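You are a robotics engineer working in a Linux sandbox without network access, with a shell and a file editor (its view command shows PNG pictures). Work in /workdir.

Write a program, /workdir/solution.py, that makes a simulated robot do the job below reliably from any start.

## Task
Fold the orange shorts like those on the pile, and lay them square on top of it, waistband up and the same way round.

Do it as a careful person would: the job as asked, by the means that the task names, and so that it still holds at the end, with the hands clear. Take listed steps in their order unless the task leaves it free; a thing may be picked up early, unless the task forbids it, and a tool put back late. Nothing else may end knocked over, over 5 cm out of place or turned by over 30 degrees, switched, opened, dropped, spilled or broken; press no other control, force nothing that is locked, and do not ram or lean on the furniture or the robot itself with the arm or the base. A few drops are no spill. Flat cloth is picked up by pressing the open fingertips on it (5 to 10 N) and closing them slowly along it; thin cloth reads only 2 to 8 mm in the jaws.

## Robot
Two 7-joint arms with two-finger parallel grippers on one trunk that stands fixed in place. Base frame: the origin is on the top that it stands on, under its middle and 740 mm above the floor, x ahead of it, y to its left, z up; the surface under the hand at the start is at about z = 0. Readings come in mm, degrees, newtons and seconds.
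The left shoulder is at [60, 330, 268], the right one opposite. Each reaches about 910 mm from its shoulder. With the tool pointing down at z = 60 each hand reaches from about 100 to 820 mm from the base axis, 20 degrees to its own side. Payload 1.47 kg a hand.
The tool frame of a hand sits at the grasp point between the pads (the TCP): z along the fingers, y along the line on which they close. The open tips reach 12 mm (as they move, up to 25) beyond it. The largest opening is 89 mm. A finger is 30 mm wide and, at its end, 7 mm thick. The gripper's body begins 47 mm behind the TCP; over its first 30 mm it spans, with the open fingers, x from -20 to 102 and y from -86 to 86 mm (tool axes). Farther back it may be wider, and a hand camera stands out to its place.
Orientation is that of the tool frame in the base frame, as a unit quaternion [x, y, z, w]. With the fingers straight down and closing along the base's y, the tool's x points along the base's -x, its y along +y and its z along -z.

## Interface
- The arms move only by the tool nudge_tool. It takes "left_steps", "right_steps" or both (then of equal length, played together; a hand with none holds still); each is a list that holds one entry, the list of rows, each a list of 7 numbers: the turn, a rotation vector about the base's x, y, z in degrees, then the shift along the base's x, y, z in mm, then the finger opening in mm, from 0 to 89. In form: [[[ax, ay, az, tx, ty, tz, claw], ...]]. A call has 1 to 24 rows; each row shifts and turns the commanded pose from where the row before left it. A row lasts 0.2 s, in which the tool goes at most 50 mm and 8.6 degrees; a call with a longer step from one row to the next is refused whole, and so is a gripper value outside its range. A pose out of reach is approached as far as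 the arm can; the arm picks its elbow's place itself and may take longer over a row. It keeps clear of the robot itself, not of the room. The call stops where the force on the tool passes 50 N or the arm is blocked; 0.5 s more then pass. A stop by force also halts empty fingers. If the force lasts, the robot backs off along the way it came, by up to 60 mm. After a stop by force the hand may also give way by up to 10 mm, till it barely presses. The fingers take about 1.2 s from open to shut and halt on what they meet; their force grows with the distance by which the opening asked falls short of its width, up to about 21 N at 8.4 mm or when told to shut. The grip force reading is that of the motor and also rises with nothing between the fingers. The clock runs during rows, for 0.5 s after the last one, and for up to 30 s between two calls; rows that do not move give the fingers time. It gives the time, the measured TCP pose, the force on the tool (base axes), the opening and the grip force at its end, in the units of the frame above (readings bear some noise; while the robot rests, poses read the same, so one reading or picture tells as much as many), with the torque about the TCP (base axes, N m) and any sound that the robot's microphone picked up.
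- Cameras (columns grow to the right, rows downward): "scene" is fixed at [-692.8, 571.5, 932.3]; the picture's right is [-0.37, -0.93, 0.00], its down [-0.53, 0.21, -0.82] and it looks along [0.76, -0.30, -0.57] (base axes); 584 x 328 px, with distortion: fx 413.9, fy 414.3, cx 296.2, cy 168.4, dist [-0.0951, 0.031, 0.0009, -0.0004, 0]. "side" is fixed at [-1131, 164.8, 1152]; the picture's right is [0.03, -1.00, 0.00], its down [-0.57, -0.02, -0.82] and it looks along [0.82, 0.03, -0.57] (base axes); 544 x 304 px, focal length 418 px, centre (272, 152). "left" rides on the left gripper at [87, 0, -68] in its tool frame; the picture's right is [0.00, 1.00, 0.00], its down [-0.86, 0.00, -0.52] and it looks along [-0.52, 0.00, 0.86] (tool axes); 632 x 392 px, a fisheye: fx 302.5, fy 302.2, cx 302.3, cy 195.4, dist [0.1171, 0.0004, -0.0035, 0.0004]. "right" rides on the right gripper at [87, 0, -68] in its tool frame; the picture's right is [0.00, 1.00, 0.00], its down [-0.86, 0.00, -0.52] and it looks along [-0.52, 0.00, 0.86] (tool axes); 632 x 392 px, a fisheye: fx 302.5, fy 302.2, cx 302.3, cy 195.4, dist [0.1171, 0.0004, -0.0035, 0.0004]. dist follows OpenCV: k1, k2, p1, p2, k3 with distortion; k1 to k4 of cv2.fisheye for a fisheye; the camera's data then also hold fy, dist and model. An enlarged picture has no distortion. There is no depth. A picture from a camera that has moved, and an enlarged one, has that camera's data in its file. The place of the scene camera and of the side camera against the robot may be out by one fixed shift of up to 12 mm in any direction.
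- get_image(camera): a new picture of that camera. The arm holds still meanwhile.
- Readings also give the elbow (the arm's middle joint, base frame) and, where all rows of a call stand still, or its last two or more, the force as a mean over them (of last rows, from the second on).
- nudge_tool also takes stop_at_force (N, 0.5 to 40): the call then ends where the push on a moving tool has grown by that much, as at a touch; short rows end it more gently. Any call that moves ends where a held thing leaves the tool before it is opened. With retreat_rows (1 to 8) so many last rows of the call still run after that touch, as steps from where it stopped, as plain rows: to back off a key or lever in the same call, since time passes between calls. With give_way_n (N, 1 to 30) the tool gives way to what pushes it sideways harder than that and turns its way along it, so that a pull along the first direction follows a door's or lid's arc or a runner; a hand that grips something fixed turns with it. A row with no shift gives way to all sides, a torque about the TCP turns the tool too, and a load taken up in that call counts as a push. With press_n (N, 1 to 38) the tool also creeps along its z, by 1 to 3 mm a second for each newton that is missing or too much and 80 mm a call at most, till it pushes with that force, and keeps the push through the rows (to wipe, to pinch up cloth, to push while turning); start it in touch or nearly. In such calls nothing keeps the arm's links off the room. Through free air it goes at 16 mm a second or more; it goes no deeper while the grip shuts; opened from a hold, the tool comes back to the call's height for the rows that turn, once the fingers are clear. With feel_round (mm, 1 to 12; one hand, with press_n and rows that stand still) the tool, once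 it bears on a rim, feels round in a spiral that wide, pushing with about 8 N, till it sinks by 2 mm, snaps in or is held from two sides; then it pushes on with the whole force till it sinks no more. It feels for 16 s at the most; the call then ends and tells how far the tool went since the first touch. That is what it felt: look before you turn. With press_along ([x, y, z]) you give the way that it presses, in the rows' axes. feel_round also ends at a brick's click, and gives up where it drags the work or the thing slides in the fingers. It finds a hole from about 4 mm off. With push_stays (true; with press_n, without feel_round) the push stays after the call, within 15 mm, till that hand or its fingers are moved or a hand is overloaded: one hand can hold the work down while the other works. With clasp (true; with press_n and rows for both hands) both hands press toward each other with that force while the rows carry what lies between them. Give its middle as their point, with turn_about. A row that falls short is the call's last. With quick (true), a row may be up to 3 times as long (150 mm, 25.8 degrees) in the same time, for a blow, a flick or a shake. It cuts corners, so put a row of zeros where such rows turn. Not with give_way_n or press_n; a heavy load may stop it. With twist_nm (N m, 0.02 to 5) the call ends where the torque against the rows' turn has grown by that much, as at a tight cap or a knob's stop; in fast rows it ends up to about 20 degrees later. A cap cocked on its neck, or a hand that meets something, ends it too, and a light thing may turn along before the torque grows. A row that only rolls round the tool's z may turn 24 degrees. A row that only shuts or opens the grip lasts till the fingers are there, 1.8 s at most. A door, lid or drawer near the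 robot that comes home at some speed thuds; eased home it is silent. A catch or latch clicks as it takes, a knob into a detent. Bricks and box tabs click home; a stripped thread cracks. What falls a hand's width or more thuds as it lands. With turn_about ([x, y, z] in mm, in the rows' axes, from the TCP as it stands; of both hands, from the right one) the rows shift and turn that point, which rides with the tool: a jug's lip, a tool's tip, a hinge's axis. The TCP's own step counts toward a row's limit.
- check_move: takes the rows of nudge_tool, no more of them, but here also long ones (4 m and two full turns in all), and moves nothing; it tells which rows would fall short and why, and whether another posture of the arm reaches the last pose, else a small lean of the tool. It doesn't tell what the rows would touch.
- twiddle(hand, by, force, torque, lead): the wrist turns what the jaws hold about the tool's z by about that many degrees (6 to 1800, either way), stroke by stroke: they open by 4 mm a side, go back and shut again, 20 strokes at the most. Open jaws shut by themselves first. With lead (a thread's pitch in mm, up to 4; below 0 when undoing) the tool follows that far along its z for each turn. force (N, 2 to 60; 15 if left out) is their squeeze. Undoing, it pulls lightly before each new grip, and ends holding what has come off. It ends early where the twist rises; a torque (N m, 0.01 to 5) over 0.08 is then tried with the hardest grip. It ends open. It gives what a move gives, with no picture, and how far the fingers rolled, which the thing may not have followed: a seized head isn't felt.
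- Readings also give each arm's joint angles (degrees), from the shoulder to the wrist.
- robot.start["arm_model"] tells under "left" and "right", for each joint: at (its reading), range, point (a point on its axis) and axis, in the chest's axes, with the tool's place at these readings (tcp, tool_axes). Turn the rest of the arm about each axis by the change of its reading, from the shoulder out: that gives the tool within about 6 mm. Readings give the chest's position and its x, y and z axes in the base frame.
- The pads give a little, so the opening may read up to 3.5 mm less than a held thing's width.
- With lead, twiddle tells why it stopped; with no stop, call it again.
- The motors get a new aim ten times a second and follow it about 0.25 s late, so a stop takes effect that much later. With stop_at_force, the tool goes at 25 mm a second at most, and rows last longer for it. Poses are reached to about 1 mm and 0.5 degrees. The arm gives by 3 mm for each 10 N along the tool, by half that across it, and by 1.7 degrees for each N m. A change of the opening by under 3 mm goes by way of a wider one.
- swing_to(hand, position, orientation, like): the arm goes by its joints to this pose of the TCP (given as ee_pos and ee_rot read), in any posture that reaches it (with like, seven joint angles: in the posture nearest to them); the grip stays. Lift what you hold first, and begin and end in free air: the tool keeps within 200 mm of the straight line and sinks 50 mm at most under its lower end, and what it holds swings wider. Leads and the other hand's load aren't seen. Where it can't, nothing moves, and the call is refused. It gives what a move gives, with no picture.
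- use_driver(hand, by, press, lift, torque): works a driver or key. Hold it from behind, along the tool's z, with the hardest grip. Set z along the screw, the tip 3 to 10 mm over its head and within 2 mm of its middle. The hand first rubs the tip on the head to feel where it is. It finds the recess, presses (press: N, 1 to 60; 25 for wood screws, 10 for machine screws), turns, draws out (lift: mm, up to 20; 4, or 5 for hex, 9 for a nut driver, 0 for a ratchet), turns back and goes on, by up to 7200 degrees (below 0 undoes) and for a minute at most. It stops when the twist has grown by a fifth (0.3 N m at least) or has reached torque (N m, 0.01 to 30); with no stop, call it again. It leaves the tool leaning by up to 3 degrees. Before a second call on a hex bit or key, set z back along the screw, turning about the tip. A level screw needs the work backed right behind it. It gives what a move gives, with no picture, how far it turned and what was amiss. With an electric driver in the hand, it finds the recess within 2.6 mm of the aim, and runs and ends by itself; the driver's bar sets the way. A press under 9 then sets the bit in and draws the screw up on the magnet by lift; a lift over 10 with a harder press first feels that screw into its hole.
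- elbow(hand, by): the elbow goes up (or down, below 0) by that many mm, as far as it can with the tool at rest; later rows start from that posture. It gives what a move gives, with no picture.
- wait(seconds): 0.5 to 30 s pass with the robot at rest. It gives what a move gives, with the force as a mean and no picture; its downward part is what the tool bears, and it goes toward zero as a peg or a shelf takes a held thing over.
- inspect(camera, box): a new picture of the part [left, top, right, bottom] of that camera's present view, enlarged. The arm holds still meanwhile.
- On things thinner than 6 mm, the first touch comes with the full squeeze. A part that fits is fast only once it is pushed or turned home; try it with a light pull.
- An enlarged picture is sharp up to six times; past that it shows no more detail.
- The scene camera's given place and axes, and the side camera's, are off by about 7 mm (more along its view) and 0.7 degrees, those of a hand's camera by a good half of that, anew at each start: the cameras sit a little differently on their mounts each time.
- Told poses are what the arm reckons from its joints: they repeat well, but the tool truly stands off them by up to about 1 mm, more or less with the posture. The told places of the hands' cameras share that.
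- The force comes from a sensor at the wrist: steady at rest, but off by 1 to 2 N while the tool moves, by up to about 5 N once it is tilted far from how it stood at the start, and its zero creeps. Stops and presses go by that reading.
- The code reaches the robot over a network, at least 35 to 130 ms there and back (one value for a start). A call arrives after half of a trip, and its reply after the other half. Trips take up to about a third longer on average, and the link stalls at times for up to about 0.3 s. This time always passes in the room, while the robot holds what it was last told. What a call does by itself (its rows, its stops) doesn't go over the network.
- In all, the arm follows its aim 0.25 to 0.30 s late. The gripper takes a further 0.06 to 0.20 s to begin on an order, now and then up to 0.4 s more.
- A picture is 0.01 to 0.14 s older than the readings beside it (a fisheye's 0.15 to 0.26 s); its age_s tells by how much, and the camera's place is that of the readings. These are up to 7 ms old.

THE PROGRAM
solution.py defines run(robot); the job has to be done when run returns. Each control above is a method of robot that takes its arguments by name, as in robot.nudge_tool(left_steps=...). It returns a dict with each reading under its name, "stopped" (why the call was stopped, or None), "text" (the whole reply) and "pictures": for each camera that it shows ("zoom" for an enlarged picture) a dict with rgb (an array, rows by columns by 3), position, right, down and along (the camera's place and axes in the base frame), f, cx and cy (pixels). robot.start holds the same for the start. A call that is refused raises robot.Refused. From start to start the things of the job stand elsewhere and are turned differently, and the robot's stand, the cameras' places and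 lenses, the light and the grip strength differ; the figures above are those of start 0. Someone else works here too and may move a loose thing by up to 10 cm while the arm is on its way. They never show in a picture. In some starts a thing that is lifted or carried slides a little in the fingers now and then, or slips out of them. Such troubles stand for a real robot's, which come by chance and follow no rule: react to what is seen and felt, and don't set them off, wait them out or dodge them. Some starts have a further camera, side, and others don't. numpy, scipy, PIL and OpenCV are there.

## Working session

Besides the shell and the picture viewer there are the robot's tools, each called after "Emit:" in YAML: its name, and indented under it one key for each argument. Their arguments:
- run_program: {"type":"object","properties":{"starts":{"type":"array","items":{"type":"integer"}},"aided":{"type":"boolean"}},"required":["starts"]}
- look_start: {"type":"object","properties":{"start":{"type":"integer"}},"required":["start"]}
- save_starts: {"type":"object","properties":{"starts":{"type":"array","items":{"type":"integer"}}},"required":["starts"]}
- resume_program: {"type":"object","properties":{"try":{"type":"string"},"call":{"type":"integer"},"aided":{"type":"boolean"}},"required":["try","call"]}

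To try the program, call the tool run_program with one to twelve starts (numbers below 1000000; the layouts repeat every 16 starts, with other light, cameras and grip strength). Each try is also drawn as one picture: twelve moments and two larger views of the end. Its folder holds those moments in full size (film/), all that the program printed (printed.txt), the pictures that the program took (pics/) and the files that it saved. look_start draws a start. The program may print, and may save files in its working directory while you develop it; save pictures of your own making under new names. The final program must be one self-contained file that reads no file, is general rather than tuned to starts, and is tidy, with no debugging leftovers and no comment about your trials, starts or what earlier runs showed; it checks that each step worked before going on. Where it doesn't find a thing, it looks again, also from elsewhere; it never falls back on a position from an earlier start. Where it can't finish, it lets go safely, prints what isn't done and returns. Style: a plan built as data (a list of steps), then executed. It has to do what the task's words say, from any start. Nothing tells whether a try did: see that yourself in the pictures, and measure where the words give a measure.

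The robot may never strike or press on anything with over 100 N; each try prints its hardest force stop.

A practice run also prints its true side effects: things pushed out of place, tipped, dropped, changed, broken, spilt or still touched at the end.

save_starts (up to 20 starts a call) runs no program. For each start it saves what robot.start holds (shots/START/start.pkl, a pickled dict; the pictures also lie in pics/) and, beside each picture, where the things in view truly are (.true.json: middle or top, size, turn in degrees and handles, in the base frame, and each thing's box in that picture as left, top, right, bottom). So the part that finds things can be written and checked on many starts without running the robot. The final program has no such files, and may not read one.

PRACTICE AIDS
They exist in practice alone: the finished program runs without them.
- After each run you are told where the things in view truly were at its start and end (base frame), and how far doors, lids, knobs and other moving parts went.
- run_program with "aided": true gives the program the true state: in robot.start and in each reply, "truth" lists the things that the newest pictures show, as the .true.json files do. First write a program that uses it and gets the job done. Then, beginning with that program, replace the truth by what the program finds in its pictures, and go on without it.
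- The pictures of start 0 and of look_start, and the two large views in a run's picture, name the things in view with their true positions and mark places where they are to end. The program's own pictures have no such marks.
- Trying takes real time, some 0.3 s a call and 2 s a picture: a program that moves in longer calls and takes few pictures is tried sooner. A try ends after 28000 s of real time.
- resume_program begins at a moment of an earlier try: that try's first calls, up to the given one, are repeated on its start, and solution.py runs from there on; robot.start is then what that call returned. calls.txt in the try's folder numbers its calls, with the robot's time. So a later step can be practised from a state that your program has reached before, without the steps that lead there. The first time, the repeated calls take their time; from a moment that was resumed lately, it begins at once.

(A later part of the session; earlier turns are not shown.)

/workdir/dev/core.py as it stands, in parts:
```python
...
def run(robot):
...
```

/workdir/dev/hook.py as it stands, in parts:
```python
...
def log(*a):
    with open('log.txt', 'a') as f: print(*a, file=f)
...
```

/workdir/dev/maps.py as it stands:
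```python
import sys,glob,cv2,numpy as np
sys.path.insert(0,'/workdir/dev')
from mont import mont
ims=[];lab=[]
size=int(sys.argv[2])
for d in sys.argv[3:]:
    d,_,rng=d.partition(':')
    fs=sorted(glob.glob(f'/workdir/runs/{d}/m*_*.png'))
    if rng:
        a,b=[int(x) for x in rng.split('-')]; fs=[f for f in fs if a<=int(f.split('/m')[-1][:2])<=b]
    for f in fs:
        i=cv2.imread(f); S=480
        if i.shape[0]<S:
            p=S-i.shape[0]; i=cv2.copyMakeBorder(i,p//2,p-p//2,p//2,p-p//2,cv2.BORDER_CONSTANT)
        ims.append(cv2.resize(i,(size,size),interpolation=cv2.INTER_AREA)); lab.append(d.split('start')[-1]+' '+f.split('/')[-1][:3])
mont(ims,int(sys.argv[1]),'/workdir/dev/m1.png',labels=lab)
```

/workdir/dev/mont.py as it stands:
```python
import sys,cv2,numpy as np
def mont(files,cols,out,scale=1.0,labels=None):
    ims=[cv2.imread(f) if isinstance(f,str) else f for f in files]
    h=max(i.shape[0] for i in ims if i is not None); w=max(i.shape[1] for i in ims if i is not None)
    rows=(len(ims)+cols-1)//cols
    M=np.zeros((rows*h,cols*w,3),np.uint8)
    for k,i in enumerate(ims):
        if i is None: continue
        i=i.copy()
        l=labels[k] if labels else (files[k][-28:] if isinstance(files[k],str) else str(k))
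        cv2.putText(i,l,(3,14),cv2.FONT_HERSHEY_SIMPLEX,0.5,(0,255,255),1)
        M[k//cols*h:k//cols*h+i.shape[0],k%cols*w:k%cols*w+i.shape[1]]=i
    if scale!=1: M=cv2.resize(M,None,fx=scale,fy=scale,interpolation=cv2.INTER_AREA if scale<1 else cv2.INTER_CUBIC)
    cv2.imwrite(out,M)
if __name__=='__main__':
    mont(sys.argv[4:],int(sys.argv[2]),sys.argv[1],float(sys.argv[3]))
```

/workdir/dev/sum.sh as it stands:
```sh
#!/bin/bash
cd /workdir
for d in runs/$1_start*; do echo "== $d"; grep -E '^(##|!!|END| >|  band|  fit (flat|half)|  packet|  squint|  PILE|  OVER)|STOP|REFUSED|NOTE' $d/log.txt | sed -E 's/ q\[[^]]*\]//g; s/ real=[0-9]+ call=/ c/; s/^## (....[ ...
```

```bash
cd /workdir; sed -i 's/|  OVER)/|  OVER|  VARI)/; s/s\/ +\/ \/g/s\/  VARIANT \/v\/; s\/ +\/ \/g/' dev/sum.sh; dev/sum.sh 018 60 | grep -v '^##find' | sed -E 's/\| [0-9]+ nudge[^|]*STOP[^|]*//g; s/\| [0-9]+ nudge[^|]*//g; s/\| REFUSED[^|]*/|REF/g'; grep -h -B7 'did not get' runs/018_start{0,3,2}/log.txt | cut -c1-520
```

```text
== runs/018_start0
##open the shorts out t34 c18|b-|D|b-|D|b196-|S|b-|S|b249+|##lay them flat t158 c73|W|b249+|v0 36|flat0.855g30|S|W|b249+|v1 36|flat0.948g10|##practice t259 c120
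##fold leg on leg t259 c120|flat0.948g10|##fold the legs up t280 c127|half0.930g10|!! Trouble('a hand did not get to its place')|R
##open the shorts out t305 c141|b-|D|b-|D|b-|S|END real=2371|
== runs/018_start1
##open the shorts out t35 c18|b-|D|b-|D|b219+|##lay them flat t88 c45|W|b219+|v0 36|flat0.888g38|W|b242+|v1 36|flat0.961g13|##practice t152 c77|W|b246+|v0 30|flat0.958g14
##fold leg on leg t186 c92|flat0.958g14|##fold the legs up t207 c99|half0.937g12|!! Trouble('a hand did not get to its place')|R
##open the shorts out t232 c113|b-|D|b-|D|b-|S|b-|S|b-|D|END real=2520|
== runs/018_start10
##open the shorts out t39 c23|b-|D|b-|D|b-|S|b-|S|b247+|##lay them flat t165 c80|W|b247+|v0 30|flat0.944g12|##practice t194 c95|W|b253+|v1 30|flat0.956g13
##fold leg on leg t223 c111|flat0.956g13|##fold the legs up t245 c118|half0.933g11|!! Trouble('a hand did not get to its place')|R
##open the shorts out t270 c132|b-|D|b-|D|b-|S|b-|S|END real=2288|
== runs/018_start11
##open the shorts out t34 c18|b-|D|b-|D|b224+|##lay them flat t85 c47|W|b224+|v0 36|flat0.935g16|##practice t121 c62|W|b237+|v1 36|flat0.947g14|W|b208+|v0 30|flat0.843g48|S|W|b243+|v1 30|flat0.957g11
##fold leg on leg t260 c126|flat0.957g11|##fold the legs up t282 c133|half0.932g20|!! Trouble('a hand did not get to its place')|R
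##open the shorts out t308 c147|b-|D|b-|D|b-|S|END real=2413|
== runs/018_start12
##open the shorts out t35 c18|b-|D|b-|D|b214-|S|b228+|##lay them flat t118 c59|W|b228+|v1 36|flat0.944g14|##practice t149 c76|W|b188+|v0 30|flat0.786g38|S|W|b187+|v1 30|flat0.834g40|S|W|b168+|v0 36|flat0.707g71|S|W|b-|!! Trouble('the waistband does not lie open')|R
##open the shorts out t368 c171|b-|D|END real=2176|
== runs/018_start14
##open the shorts out t34 c18|b-|D|b-|D|b217+|##lay them flat t96 c47|W|b217+|v0 36|flat0.848g46|W|b-|!! Trouble('the waistband does not lie open')|R
##open the shorts out t131 c64|b-|D|b240+|##lay them flat t158 c78|W|b240+|v0 30|flat0.840g41|W|b241+|v1 30|flat0.951g12|##practice t220 c110
##fold leg on leg t220 c110|flat0.951g12|##fold the legs up t242 c117|half0.938g12
##measure the pile t265 c129|##lay them on the pile t269 c132| packet [236, -68] 0.1 [175, 214]|##check the pile t296 c144| OVERHANG [10, 5, 2, -3]|##take the hands away t299 c147|END real=1772|
== runs/018_start15
##open the shorts out t36 c18|b-|D|b184-|D|b248+|##lay them flat t90 c45|W|b248+|v1 36|flat0.804g86|W|b246+|v0 30|flat0.882g49|S|W|b216+|v1 30|flat0.944g16|##practice t227 c109
##fold leg on leg t227 c109|flat0.944g16|##fold the legs up t247 c116|half0.911g18|!! Trouble('a hand did not get to its place')|R
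##open the shorts out t273 c130|b-|D|b-|D|b-|S|b186-|S|END real=2337|
== runs/018_start2
##open the shorts out t34 c18|b-|D|b-|D|b198-|S|b253+|##lay them flat t120 c61|W|b253+|v0 36|flat0.926g18|##practice t149 c75|W|b254+|v1 36|flat0.963g14|W|b209+|v0 30| 104 swing t=212 l[257,12,196] F[0,0,-1] w31.6 STOP stopped |!! Trouble('a hand did not get to its place')|R
##open the shorts out t215 c106| 107 swing t=216 l[280,42,227] F[8,9,4] w44.4 STOP stopped (|!! Trouble('a hand did not get to its place')|R
##open the shorts out t218 c109|b151-|D|b219+|##lay them flat t249 c124|W|b219+|v1 30|flat0.871g58|W|b-|!! Trouble('the waistband does not lie open')|R|END real=1558|
== runs/018_start3
##open the shorts out t34 c18|b-|D|b-|D|b-|S|b229+|##lay them flat t122 c61|W|b229+|v0 36|flat0.913g23|W|b246+|v1 36|flat0.959g14|##practice t186 c93|W|b252+|v0 30|flat0.958g13
##fold leg on leg t219 c108|flat0.958g13|##fold the legs up t238 c115|half0.926g27|!! Trouble('a hand did not get to its place')|R
##open the shorts out t265 c129|b-|D|b-|D|b-|S|b-|S|END real=2218|
== runs/018_start4
##open the shorts out t35 c18|b-|D|b-|D|b211-|S|b227+|##lay them flat t125 c63|W|b227+|v0 30|flat0.808g40|W|b-|!! Trouble('the waistband does not lie open')|R
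##open the shorts out t162 c80|b-|D|b-|D|b-|S|b-|S|b226+|##lay them flat t277 c133|W|b226+|v0 36|flat0.712g78|S|W|b209+|v1 36|flat0.910g16|S|END real=2332|
== runs/018_start5
##open the shorts out t34 c18|b-|D|b-|D|b175-|S|b239+|##lay them flat t112 c59|W|b239+|v1 30|flat0.940g26|W|b248+|v0 36|flat0.949g14|##practice t179 c91|W|b238+|v1 36|flat0.958g11
##fold leg on leg t215 c108|flat0.958g11|##fold the legs up t232 c115|half0.937g12|!! Trouble('a hand did not get to its place')|R
##open the shorts out t257 c129|b-|D|b-|D|b177-|S|b-|S|END real=2454|
== runs/018_start7
##open the shorts out t34 c18|b-|D|b-|D|b221+|##lay them flat t88 c47|W|b221+|v1 36|flat0.922g16|W|b208+|v0 30|flat0.867g33|S|W|b242+|v1 30|flat0.958g15|##practice t232 c111
##fold leg on leg t232 c111|flat0.958g15|##fold the legs up t252 c118|half0.943g22|!! Trouble('a hand did not get to its place')|R
##open the shorts out t277 c132|b-|D|b-|D|b-|S|b-|S|END real=2436|
   132 swing t=286 r[512,-244,229] F[-1,0,1] w31.5 q[15,2,-10,115,12,69,90] 
   133 swing t=290 l[512,-128,228] F[0,0,0] w31.5 q[40,33,3,73,9,71,131] 
   134 nudge t=292 l[551,-127,34] F[0,0,0] w43.5 q[38,51,3,76,11,51,124] r[556,-244,33] F[0,0,0] w43.5 q[9,26,-3,116,17,43,82] 
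   135 nudge t=295 l[535,-129,31] F[2,0,7] w9.3 q[39,48,3,81,12,48,125] r[538,-244,30] F[2,1,6] w6.0 q[10,24,-3,121,18,40,82] 
   136 nudge t=295 l[533,-128,32] F[1,0,3] w8.7 q[39,48,3,81,12,48,125] r[538,-245,31] F[1,1,4] w5.7 q[10,24,-3,121,18,41,82] 
   137 nudge t=299 l[282,-133,59] F[0,0,0] w6.9 q[68,18,-3,130,-10,20,165] r[292,-251,76] F[0,1,0] w4.8 q[11,-39,8,181,26,29,84]  NOTE right hand out of reach, approached as far as the arm can: row 13 (row 13: the arm would meet the robot's body; short by 18.0 mm and 0.0 degrees)
   138 nudge t=299 l[279,-134,52] F[0,-2,1] w6.9 q[69,18,-4,131,-11,18,168] r[293,-251,76] F[-1,2,0] w4.8 q[11,-39,8,181,26,29,84]  NOTE right hand out of reach, approached as far as the arm can: row 1 (row 1: the arm would meet the robot's body; short by 17.0 mm and 1.0 degrees)
!!  Trouble('a hand did not get to its place')
--
   120 swing t=244 r[513,-251,228] F[0,0,0] w32.5 q[14,2,-9,114,11,69,89] 
   121 swing t=248 l[512,-134,229] F[0,0,-1] w31.9 q[43,33,-2,72,12,71,130] 
   122 nudge t=250 l[554,-134,33] F[0,0,0] w44.0 q[41,52,-1,73,14,53,123] r[558,-251,33] F[0,0,0] w43.7 q[9,26,-3,116,17,44,81] 
   123 nudge t=253 l[536,-137,31] F[2,-1,7] w4.0 q[42,49,-1,79,15,49,124] r[541,-251,29] F[0,1,8] w7.8 q[9,24,-3,120,18,41,80] 
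   124 nudge t=254 l[534,-136,31] F[1,-1,3] w4.0 q[42,49,-1,79,15,49,124] r[539,-251,30] F[1,1,3] w7.8 q[9,24,-3,120,18,41,80] 
   125 nudge t=257 l[287,-141,59] F[0,-3,1] w4.0 q[72,19,-7,129,-6,20,163] r[294,-258,74] F[0,3,-1] w6.8 q[10,-39,8,181,26,28,83]  NOTE right hand out of reach, approached as far as the arm can: row 13 (row 13: the arm would meet the robot's body; short by 16.0 mm and 0.0 degrees)
   126 nudge t=258 l[283,-142,52] F[0,-3,2] w4.0 q[74,20,-8,129,-8,18,165] r[293,-258,73] F[0,4,-2] w6.8 q[10,-38,8,181,26,28,83]  NOTE right hand out of reach, approached as far as the arm can: row 1 (row 1: the arm would meet the robot's body; short by 16.0 mm and 0.0 degrees)
!!  Trouble('a hand did not get to its place')
--
   99 nudge t=200 l[376,5,416] F[0,0,0] w5.2 q[42,-4,4,91,-1,91,-48] r[390,-144,415] F[0,1,-1] w2.9 q[-8,-18,28,101,10,96,112] STOP stopped in row 2 (left hand): the force on the tool changed by as much as was asked (hand on the other arm); the commanded pose now lies on the row's line, as far along as the tool got
   100 nudge t=201 l[377,1,416] F[-1,1,-1] w5.2 q[42,-3,5,90,-1,91,-48] r[391,-139,415] F[1,-1,0] w2.9 q[-7,-18,28,101,10,96,113] 
   101 nudge t=204 l[377,1,416] F[-1,0,-1] w5.2 q[40,-4,6,90,-1,91,-48] r[390,-139,415] F[1,0,-1] w2.9 q[-9,-18,30,101,11,96,113] 
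  VARIANT 0 30
   102 nudge t=209 l[257,2,33] F[-12,6,1] w5.5 q[45,6,14,150,-18,22,-20] r[268,-139,34] F[13,-5,0] w2.9 q[9,-14,41,169,20,19,125] 
   103 nudge t=211 l[247,2,182] F[-17,8,1] w31.6 q[51,-16,10,142,1,52,-37] r[256,-140,183] F[17,-8,-2] w31.6 q[16,-43,26,158,20,63,121] 
   104 swing t=212 l[257,12,196] F[0,0,-1] w31.6 q[50,-18,11,141,-3,55,-33] STOP stopped (left hand): the force on the tool passed its limit at 58 N (the readings are from after the stop) (hand on the other arm); the commanded pose is now the measured one
!!  Trouble('a hand did not get to its place')
 > recover
   105 nudge t=213 l[255,12,205] F[-1,0,-1] w44.4 q[49,-18,11,140,-2,57,-33] 
   106 nudge t=215 r[267,-132,204] F[1,0,0] w44.7 q[14,-41,26,153,19,66,121] 
## open the shorts out t=215 real=1088 call=106
   107 swing t=216 l[280,42,227] F[8,9,4] w44.4 q[43,-23,14,140,-6,61,-28] STOP stopped (left hand): the force on the tool passed its limit at 64 N (the readings are from after the stop) (hand on the other arm); the commanded pose is now the measured one
!!  Trouble('a hand did not get to its place')
```

```bash
cd /workdir; python3 dev/maps.py 6 250 018_start14:4-16 018_start12:6-16 018_start2:7-13
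```

```text
(no output)
```

View /workdir/dev/m1.png

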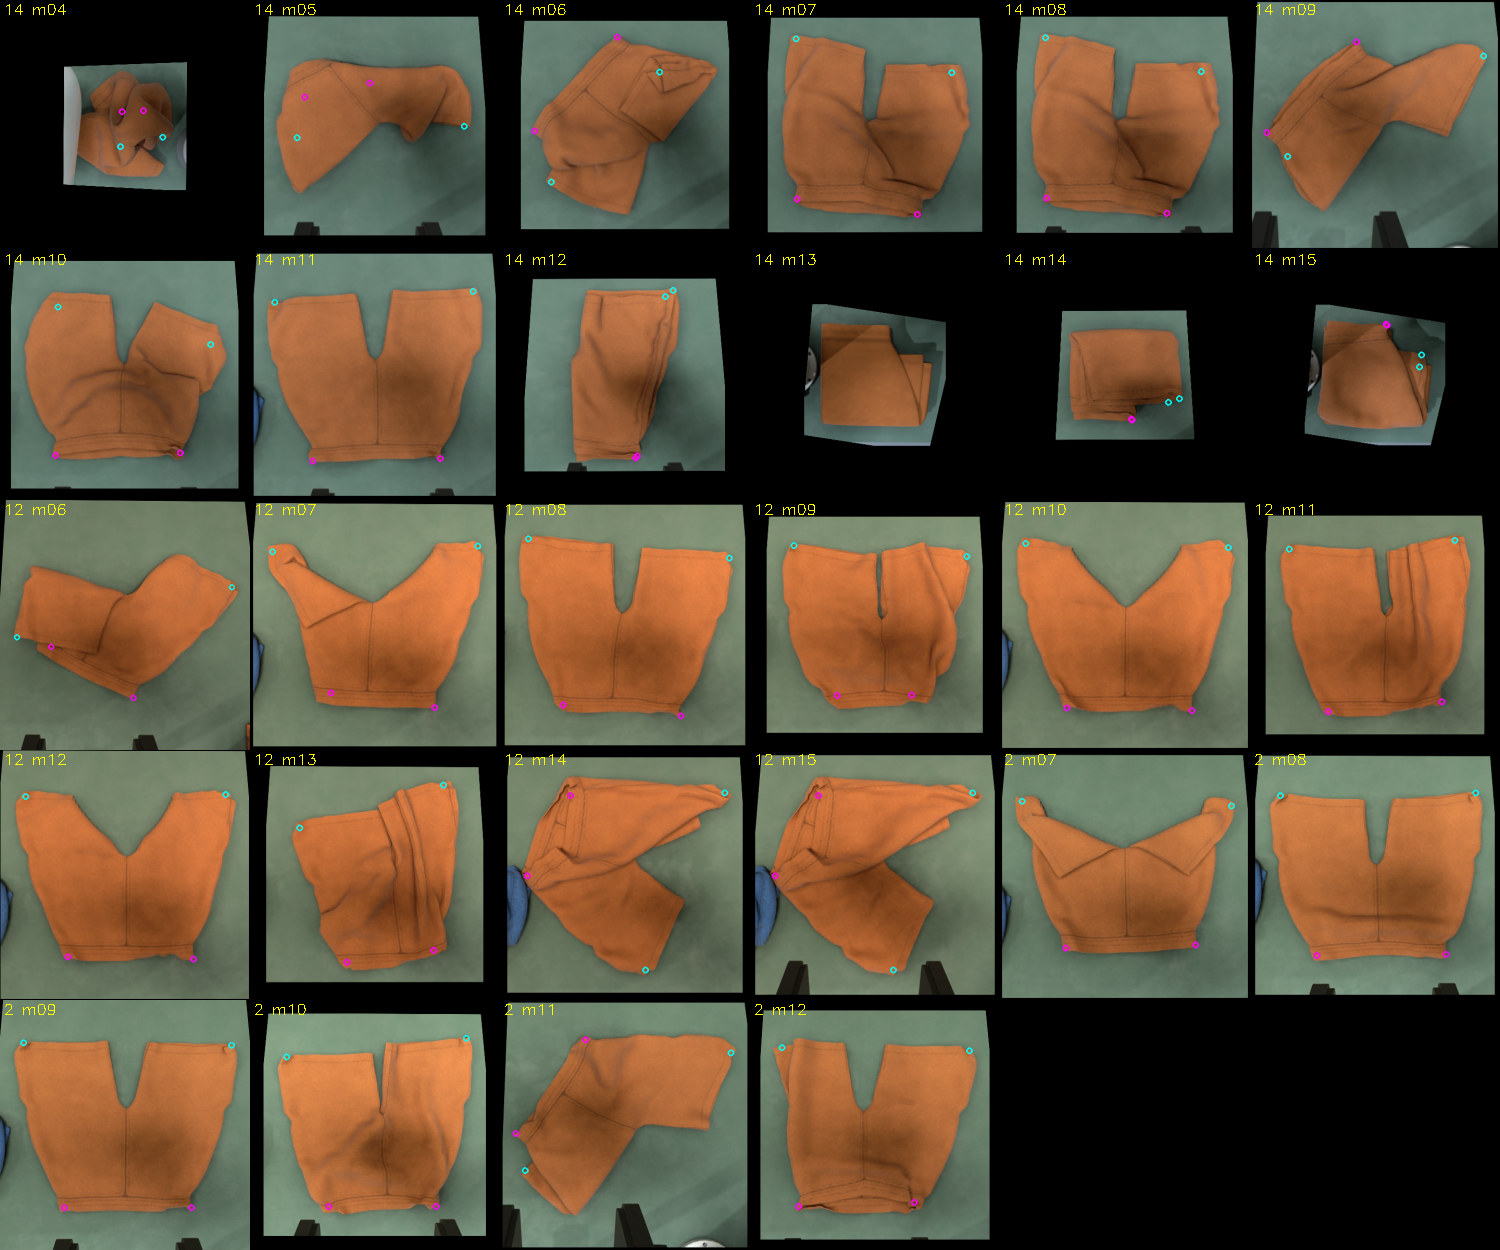

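View /workdir/runs/018_start14/film.png

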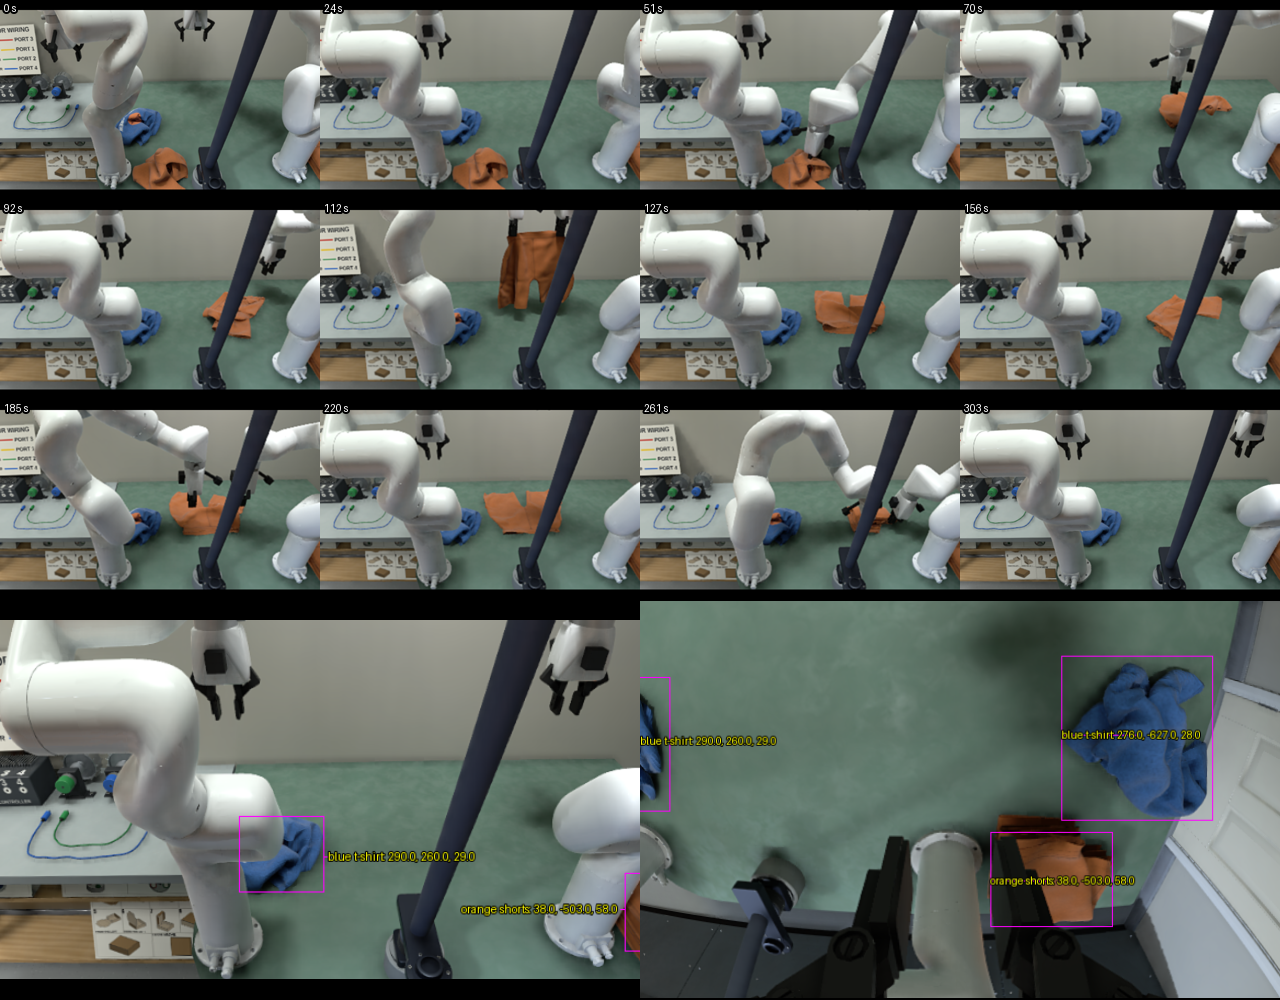

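```bash
cd /workdir; python3 dev/maps.py 3 480 018_start14:13-15 018_start12:8-8 018_start12:10-10 018_start2:9-9; tail -22 runs/018_start14/log.txt | cut -c1-250
```

```text
  fit folded [143, -414] 179.7 1 iou 0.964 gap 8
## lay them on the pile t=269 real=1480 call=132
   133 swing t=273 l[340,330,345] F[0,0,0] w32.3 q[0,-38,0,131,0,88,0] 
   134 swing t=276 r[270,-164,348] F[0,0,0] w31.6 q[53,-54,-1,143,-16,79,54] 
 seen m14 [330, -168] area 33 T[[272,-257,1],[279,-278,14],[238,-187,8],[240,-186,27]] n[239,-74,13] open 0.3 top 39.0
  fit folded [227, -65] -3.6 -1 iou 0.881 gap 18
  packet [236, -68] 0.1 [175, 214]
   137 swing t=278 r[412,-160,233] F[0,0,0] w31.6 q[21,0,0,114,7,84,109] 
   138 nudge t=280 r[412,-159,37] F[0,0,0] w55.8 q[21,18,1,128,8,54,106] 
   139 nudge t=282 r[390,-159,31] F[3,0,11] w9.9 q[22,15,2,133,9,50,107] 
   140 nudge t=283 r[388,-159,34] F[2,0,7] w9.2 q[22,15,2,133,9,51,107] 
   141 nudge t=288 r[223,-476,278] F[0,0,-1] w7.5 q[3,-63,-27,148,-24,92,80] 
   142 nudge t=289 r[174,-506,278] F[0,0,-1] w7.5 q[-2,-70,-30,148,-29,98,74] 
   143 nudge t=293 r[-40,-500,84] F[2,0,1] w7.5 q[-68,-95,-84,159,-56,95,6] 
   144 nudge t=296 r[-50,-500,237] F[0,0,0] w31.6 q[-57,-85,-44,151,-36,103,16] 
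## check the pile t=296 real=1761 call=144
   145 swing t=299 r[123,-511,334] F[0,0,0] w31.6 q[-49,-46,-2,136,-15,104,137] 
 pile m15 [43, -507] [([43, -519, 38], -91.0), ([35, -531, 22], -90.0), ([39, -522, 7], -92.0)] T[[88,-603,50],[65,-599,61],[145,-537,63],[147,-535,49]] n[150,-422,56] open 0.3 top 82.0
  OVERHANG [10, 5, 2, -3]
## take the hands away t=299 real=1767 call=147
   148 swing t=303 r[340,-331,346] F[0,0,0] w31.6 q[1,-39,0,131,0,87,0] 
END real=1772
```

View /workdir/dev/m1.png

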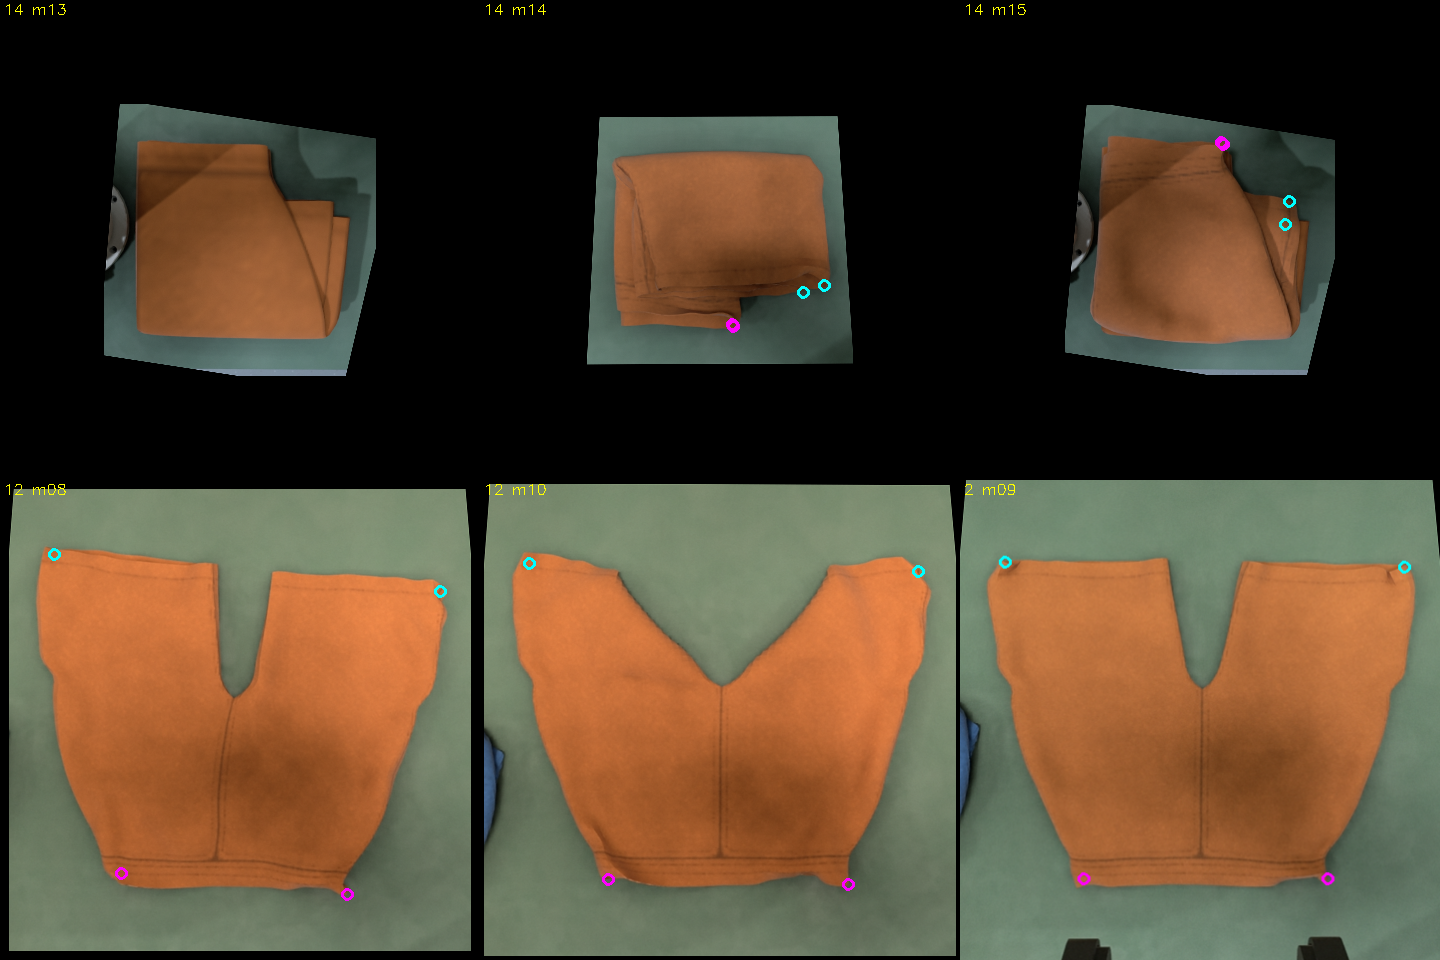

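```bash
cd /workdir; python3 - <<'EOF'
import glob,subprocess
args=[]
for s in (0,1,10,3,5,7,15):
    n=len(glob.glob(f'runs/018_start{s}/m*.npz'))
    L=open(f'runs/018_start{s}/log.txt').read()
    import re
    k=int(re.findall(r'seen m(\d+)',L[:L.index('did not get')])[-1])
    args.append(f'018_start{s}:{k}-{k+4}')
print(args)
subprocess.run(['python3','dev/maps.py','7','215',*args])
EOF
```

```text
['018_start0:12-16', '018_start1:10-14', '018_start10:12-16', '018_start3:11-15', '018_start5:11-15', '018_start7:11-15', '018_start15:11-15']
```

View /workdir/dev/m1.png

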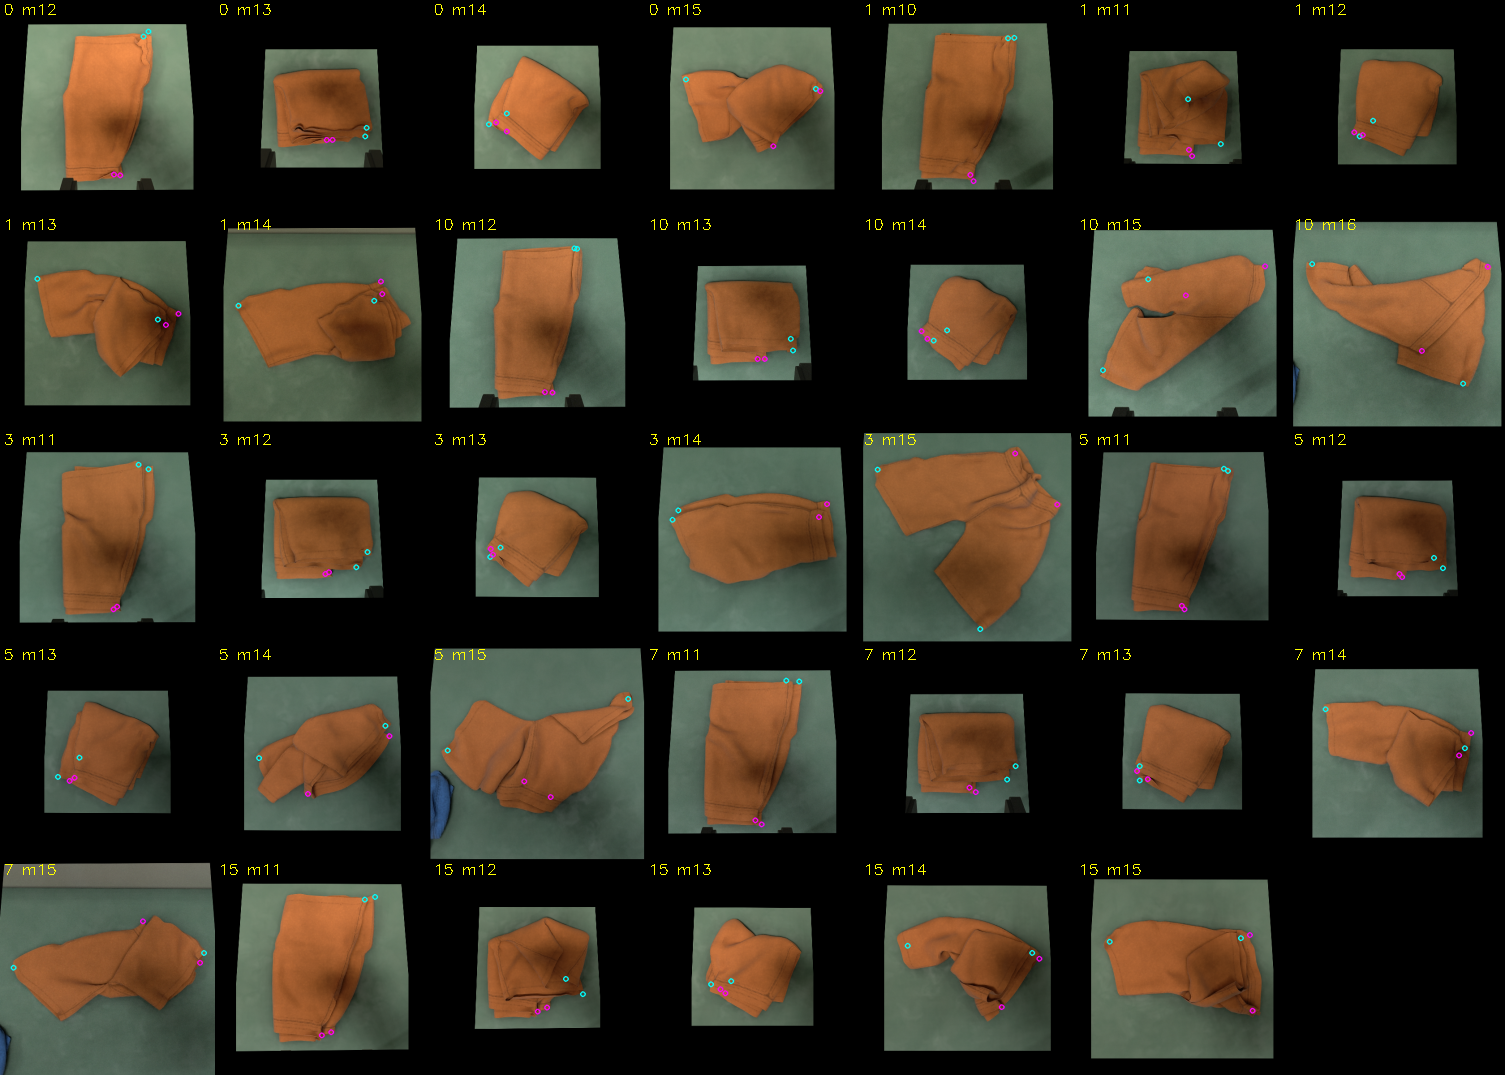

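```bash
cd /workdir; for s in 0 1 3 5 7 10 11 14 15; do echo "== $s"; awk '/## fold the legs up/{f=1} /recover|## measure/{f=0} f' runs/018_start$s/log.txt | grep -E 'nudge' | sed -E 's/ q\[[^]]*\]//g' | cut -c1-110 | head -4; done;  python3 dev/maps.py 3 480 018_start1:9-11 018_start15:10-12
```

```text
== 0
   134 nudge t=292 l[551,-127,34] F[0,0,0] w43.5 r[556,-244,33] F[0,0,0] w43.5 
   135 nudge t=295 l[535,-129,31] F[2,0,7] w9.3 r[538,-244,30] F[2,1,6] w6.0 
   136 nudge t=295 l[533,-128,32] F[1,0,3] w8.7 r[538,-245,31] F[1,1,4] w5.7 
   137 nudge t=299 l[282,-133,59] F[0,0,0] w6.9 r[292,-251,76] F[0,1,0] w4.8  NOTE right hand out of reach, ap
== 1
   106 nudge t=218 l[525,-163,33] F[0,-1,0] w43.9 r[522,-280,34] F[0,0,0] w43.7 
   107 nudge t=221 l[508,-163,30] F[2,0,7] w7.2 r[504,-277,28] F[2,0,6] w8.9 
   108 nudge t=222 l[506,-162,31] F[1,-1,4] w6.7 r[502,-278,28] F[1,1,2] w8.4 
   109 nudge t=226 l[268,-140,76] F[0,-1,0] w3.6 r[261,-258,82] F[0,0,0] w8.4  NOTE right hand out of reach, a
== 3
   122 nudge t=250 l[554,-134,33] F[0,0,0] w44.0 r[558,-251,33] F[0,0,0] w43.7 
   123 nudge t=253 l[536,-137,31] F[2,-1,7] w4.0 r[541,-251,29] F[0,1,8] w7.8 
   124 nudge t=254 l[534,-136,31] F[1,-1,3] w4.0 r[539,-251,30] F[1,1,3] w7.8 
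   125 nudge t=257 l[287,-141,59] F[0,-3,1] w4.0 r[294,-258,74] F[0,3,-1] w6.8  NOTE right hand out of reach, 
== 5
   122 nudge t=244 l[558,-160,33] F[1,0,0] w43.5 r[554,-277,33] F[0,0,0] w43.5 
   123 nudge t=247 l[543,-160,30] F[3,-1,7] w9.1 r[537,-275,30] F[2,0,7] w6.8 
   124 nudge t=247 l[541,-160,30] F[2,0,3] w9.1 r[535,-275,32] F[1,0,3] w6.5 
   125 nudge t=250 l[296,-140,76] F[1,0,0] w9.1 r[293,-258,82] F[1,0,0] w4.8  NOTE right hand out of reach, ap
== 7
   125 nudge t=264 l[542,-133,32] F[0,0,0] w43.6 r[541,-250,34] F[0,0,0] w43.6 
   126 nudge t=267 l[524,-135,30] F[2,0,7] w8.3 r[524,-250,30] F[2,0,8] w3.2 
   127 nudge t=268 l[523,-134,30] F[1,0,4] w7.9 r[522,-249,30] F[1,1,4] w3.2 
   128 nudge t=271 l[284,-128,76] F[0,0,0] w6.1 r[289,-247,81] F[0,1,0] w2.9  NOTE right hand out of reach, ap
== 10
   125 nudge t=257 l[563,-134,34] F[0,0,-1] w44.0 r[566,-251,33] F[0,0,0] w44.5 
   126 nudge t=260 l[546,-136,30] F[2,-1,6] w9.2 r[549,-251,30] F[1,0,9] w3.9 
   127 nudge t=260 l[545,-135,31] F[2,-1,4] w9.2 r[547,-250,31] F[1,1,2] w3.6 
   128 nudge t=264 l[286,-135,57] F[0,0,-1] w9.2 r[293,-253,74] F[0,0,0] w3.6  NOTE right hand out of reach, a
== 11
   140 nudge t=294 l[569,-149,34] F[-1,0,0] w44.1 r[564,-267,34] F[0,0,0] w43.5 
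   141 nudge t=297 l[552,-151,31] F[1,-1,6] w9.1 r[547,-265,30] F[2,1,7] w8.7 
   142 nudge t=298 l[550,-151,32] F[0,-1,3] w9.1 r[545,-265,31] F[1,1,3] w8.4 
   143 nudge t=301 l[294,-139,59] F[0,0,0] w9.1 r[297,-259,74] F[1,0,0] w7.2  NOTE right hand out of reach, ap
== 14
   124 nudge t=253 l[556,-130,34] F[0,0,1] w44.5 r[557,-247,34] F[1,0,0] w43.5 
   125 nudge t=256 l[539,-132,30] F[2,-1,7] w4.8 r[540,-247,30] F[2,1,7] w4.1 
   126 nudge t=257 l[537,-133,32] F[1,-1,5] w4.1 r[538,-246,31] F[1,1,4] w4.1 
   127 nudge t=261 l[286,-138,42] F[0,-3,2] w3.1 r[290,-255,42] F[0,3,0] w3.7 
== 15
   123 nudge t=260 l[563,-126,34] F[0,0,0] w43.5 r[554,-244,34] F[0,0,0] w43.5 
   124 nudge t=262 l[545,-128,29] F[2,1,7] w9.3 r[537,-244,30] F[2,0,6] w8.7 
   125 nudge t=263 l[543,-128,29] F[1,0,3] w8.7 r[535,-244,31] F[1,0,2] w8.4 
   126 nudge t=267 l[287,-131,60] F[0,-1,0] w8.7 r[300,-248,68] F[0,1,-1] w7.2  NOTE right hand out of reach, 
```

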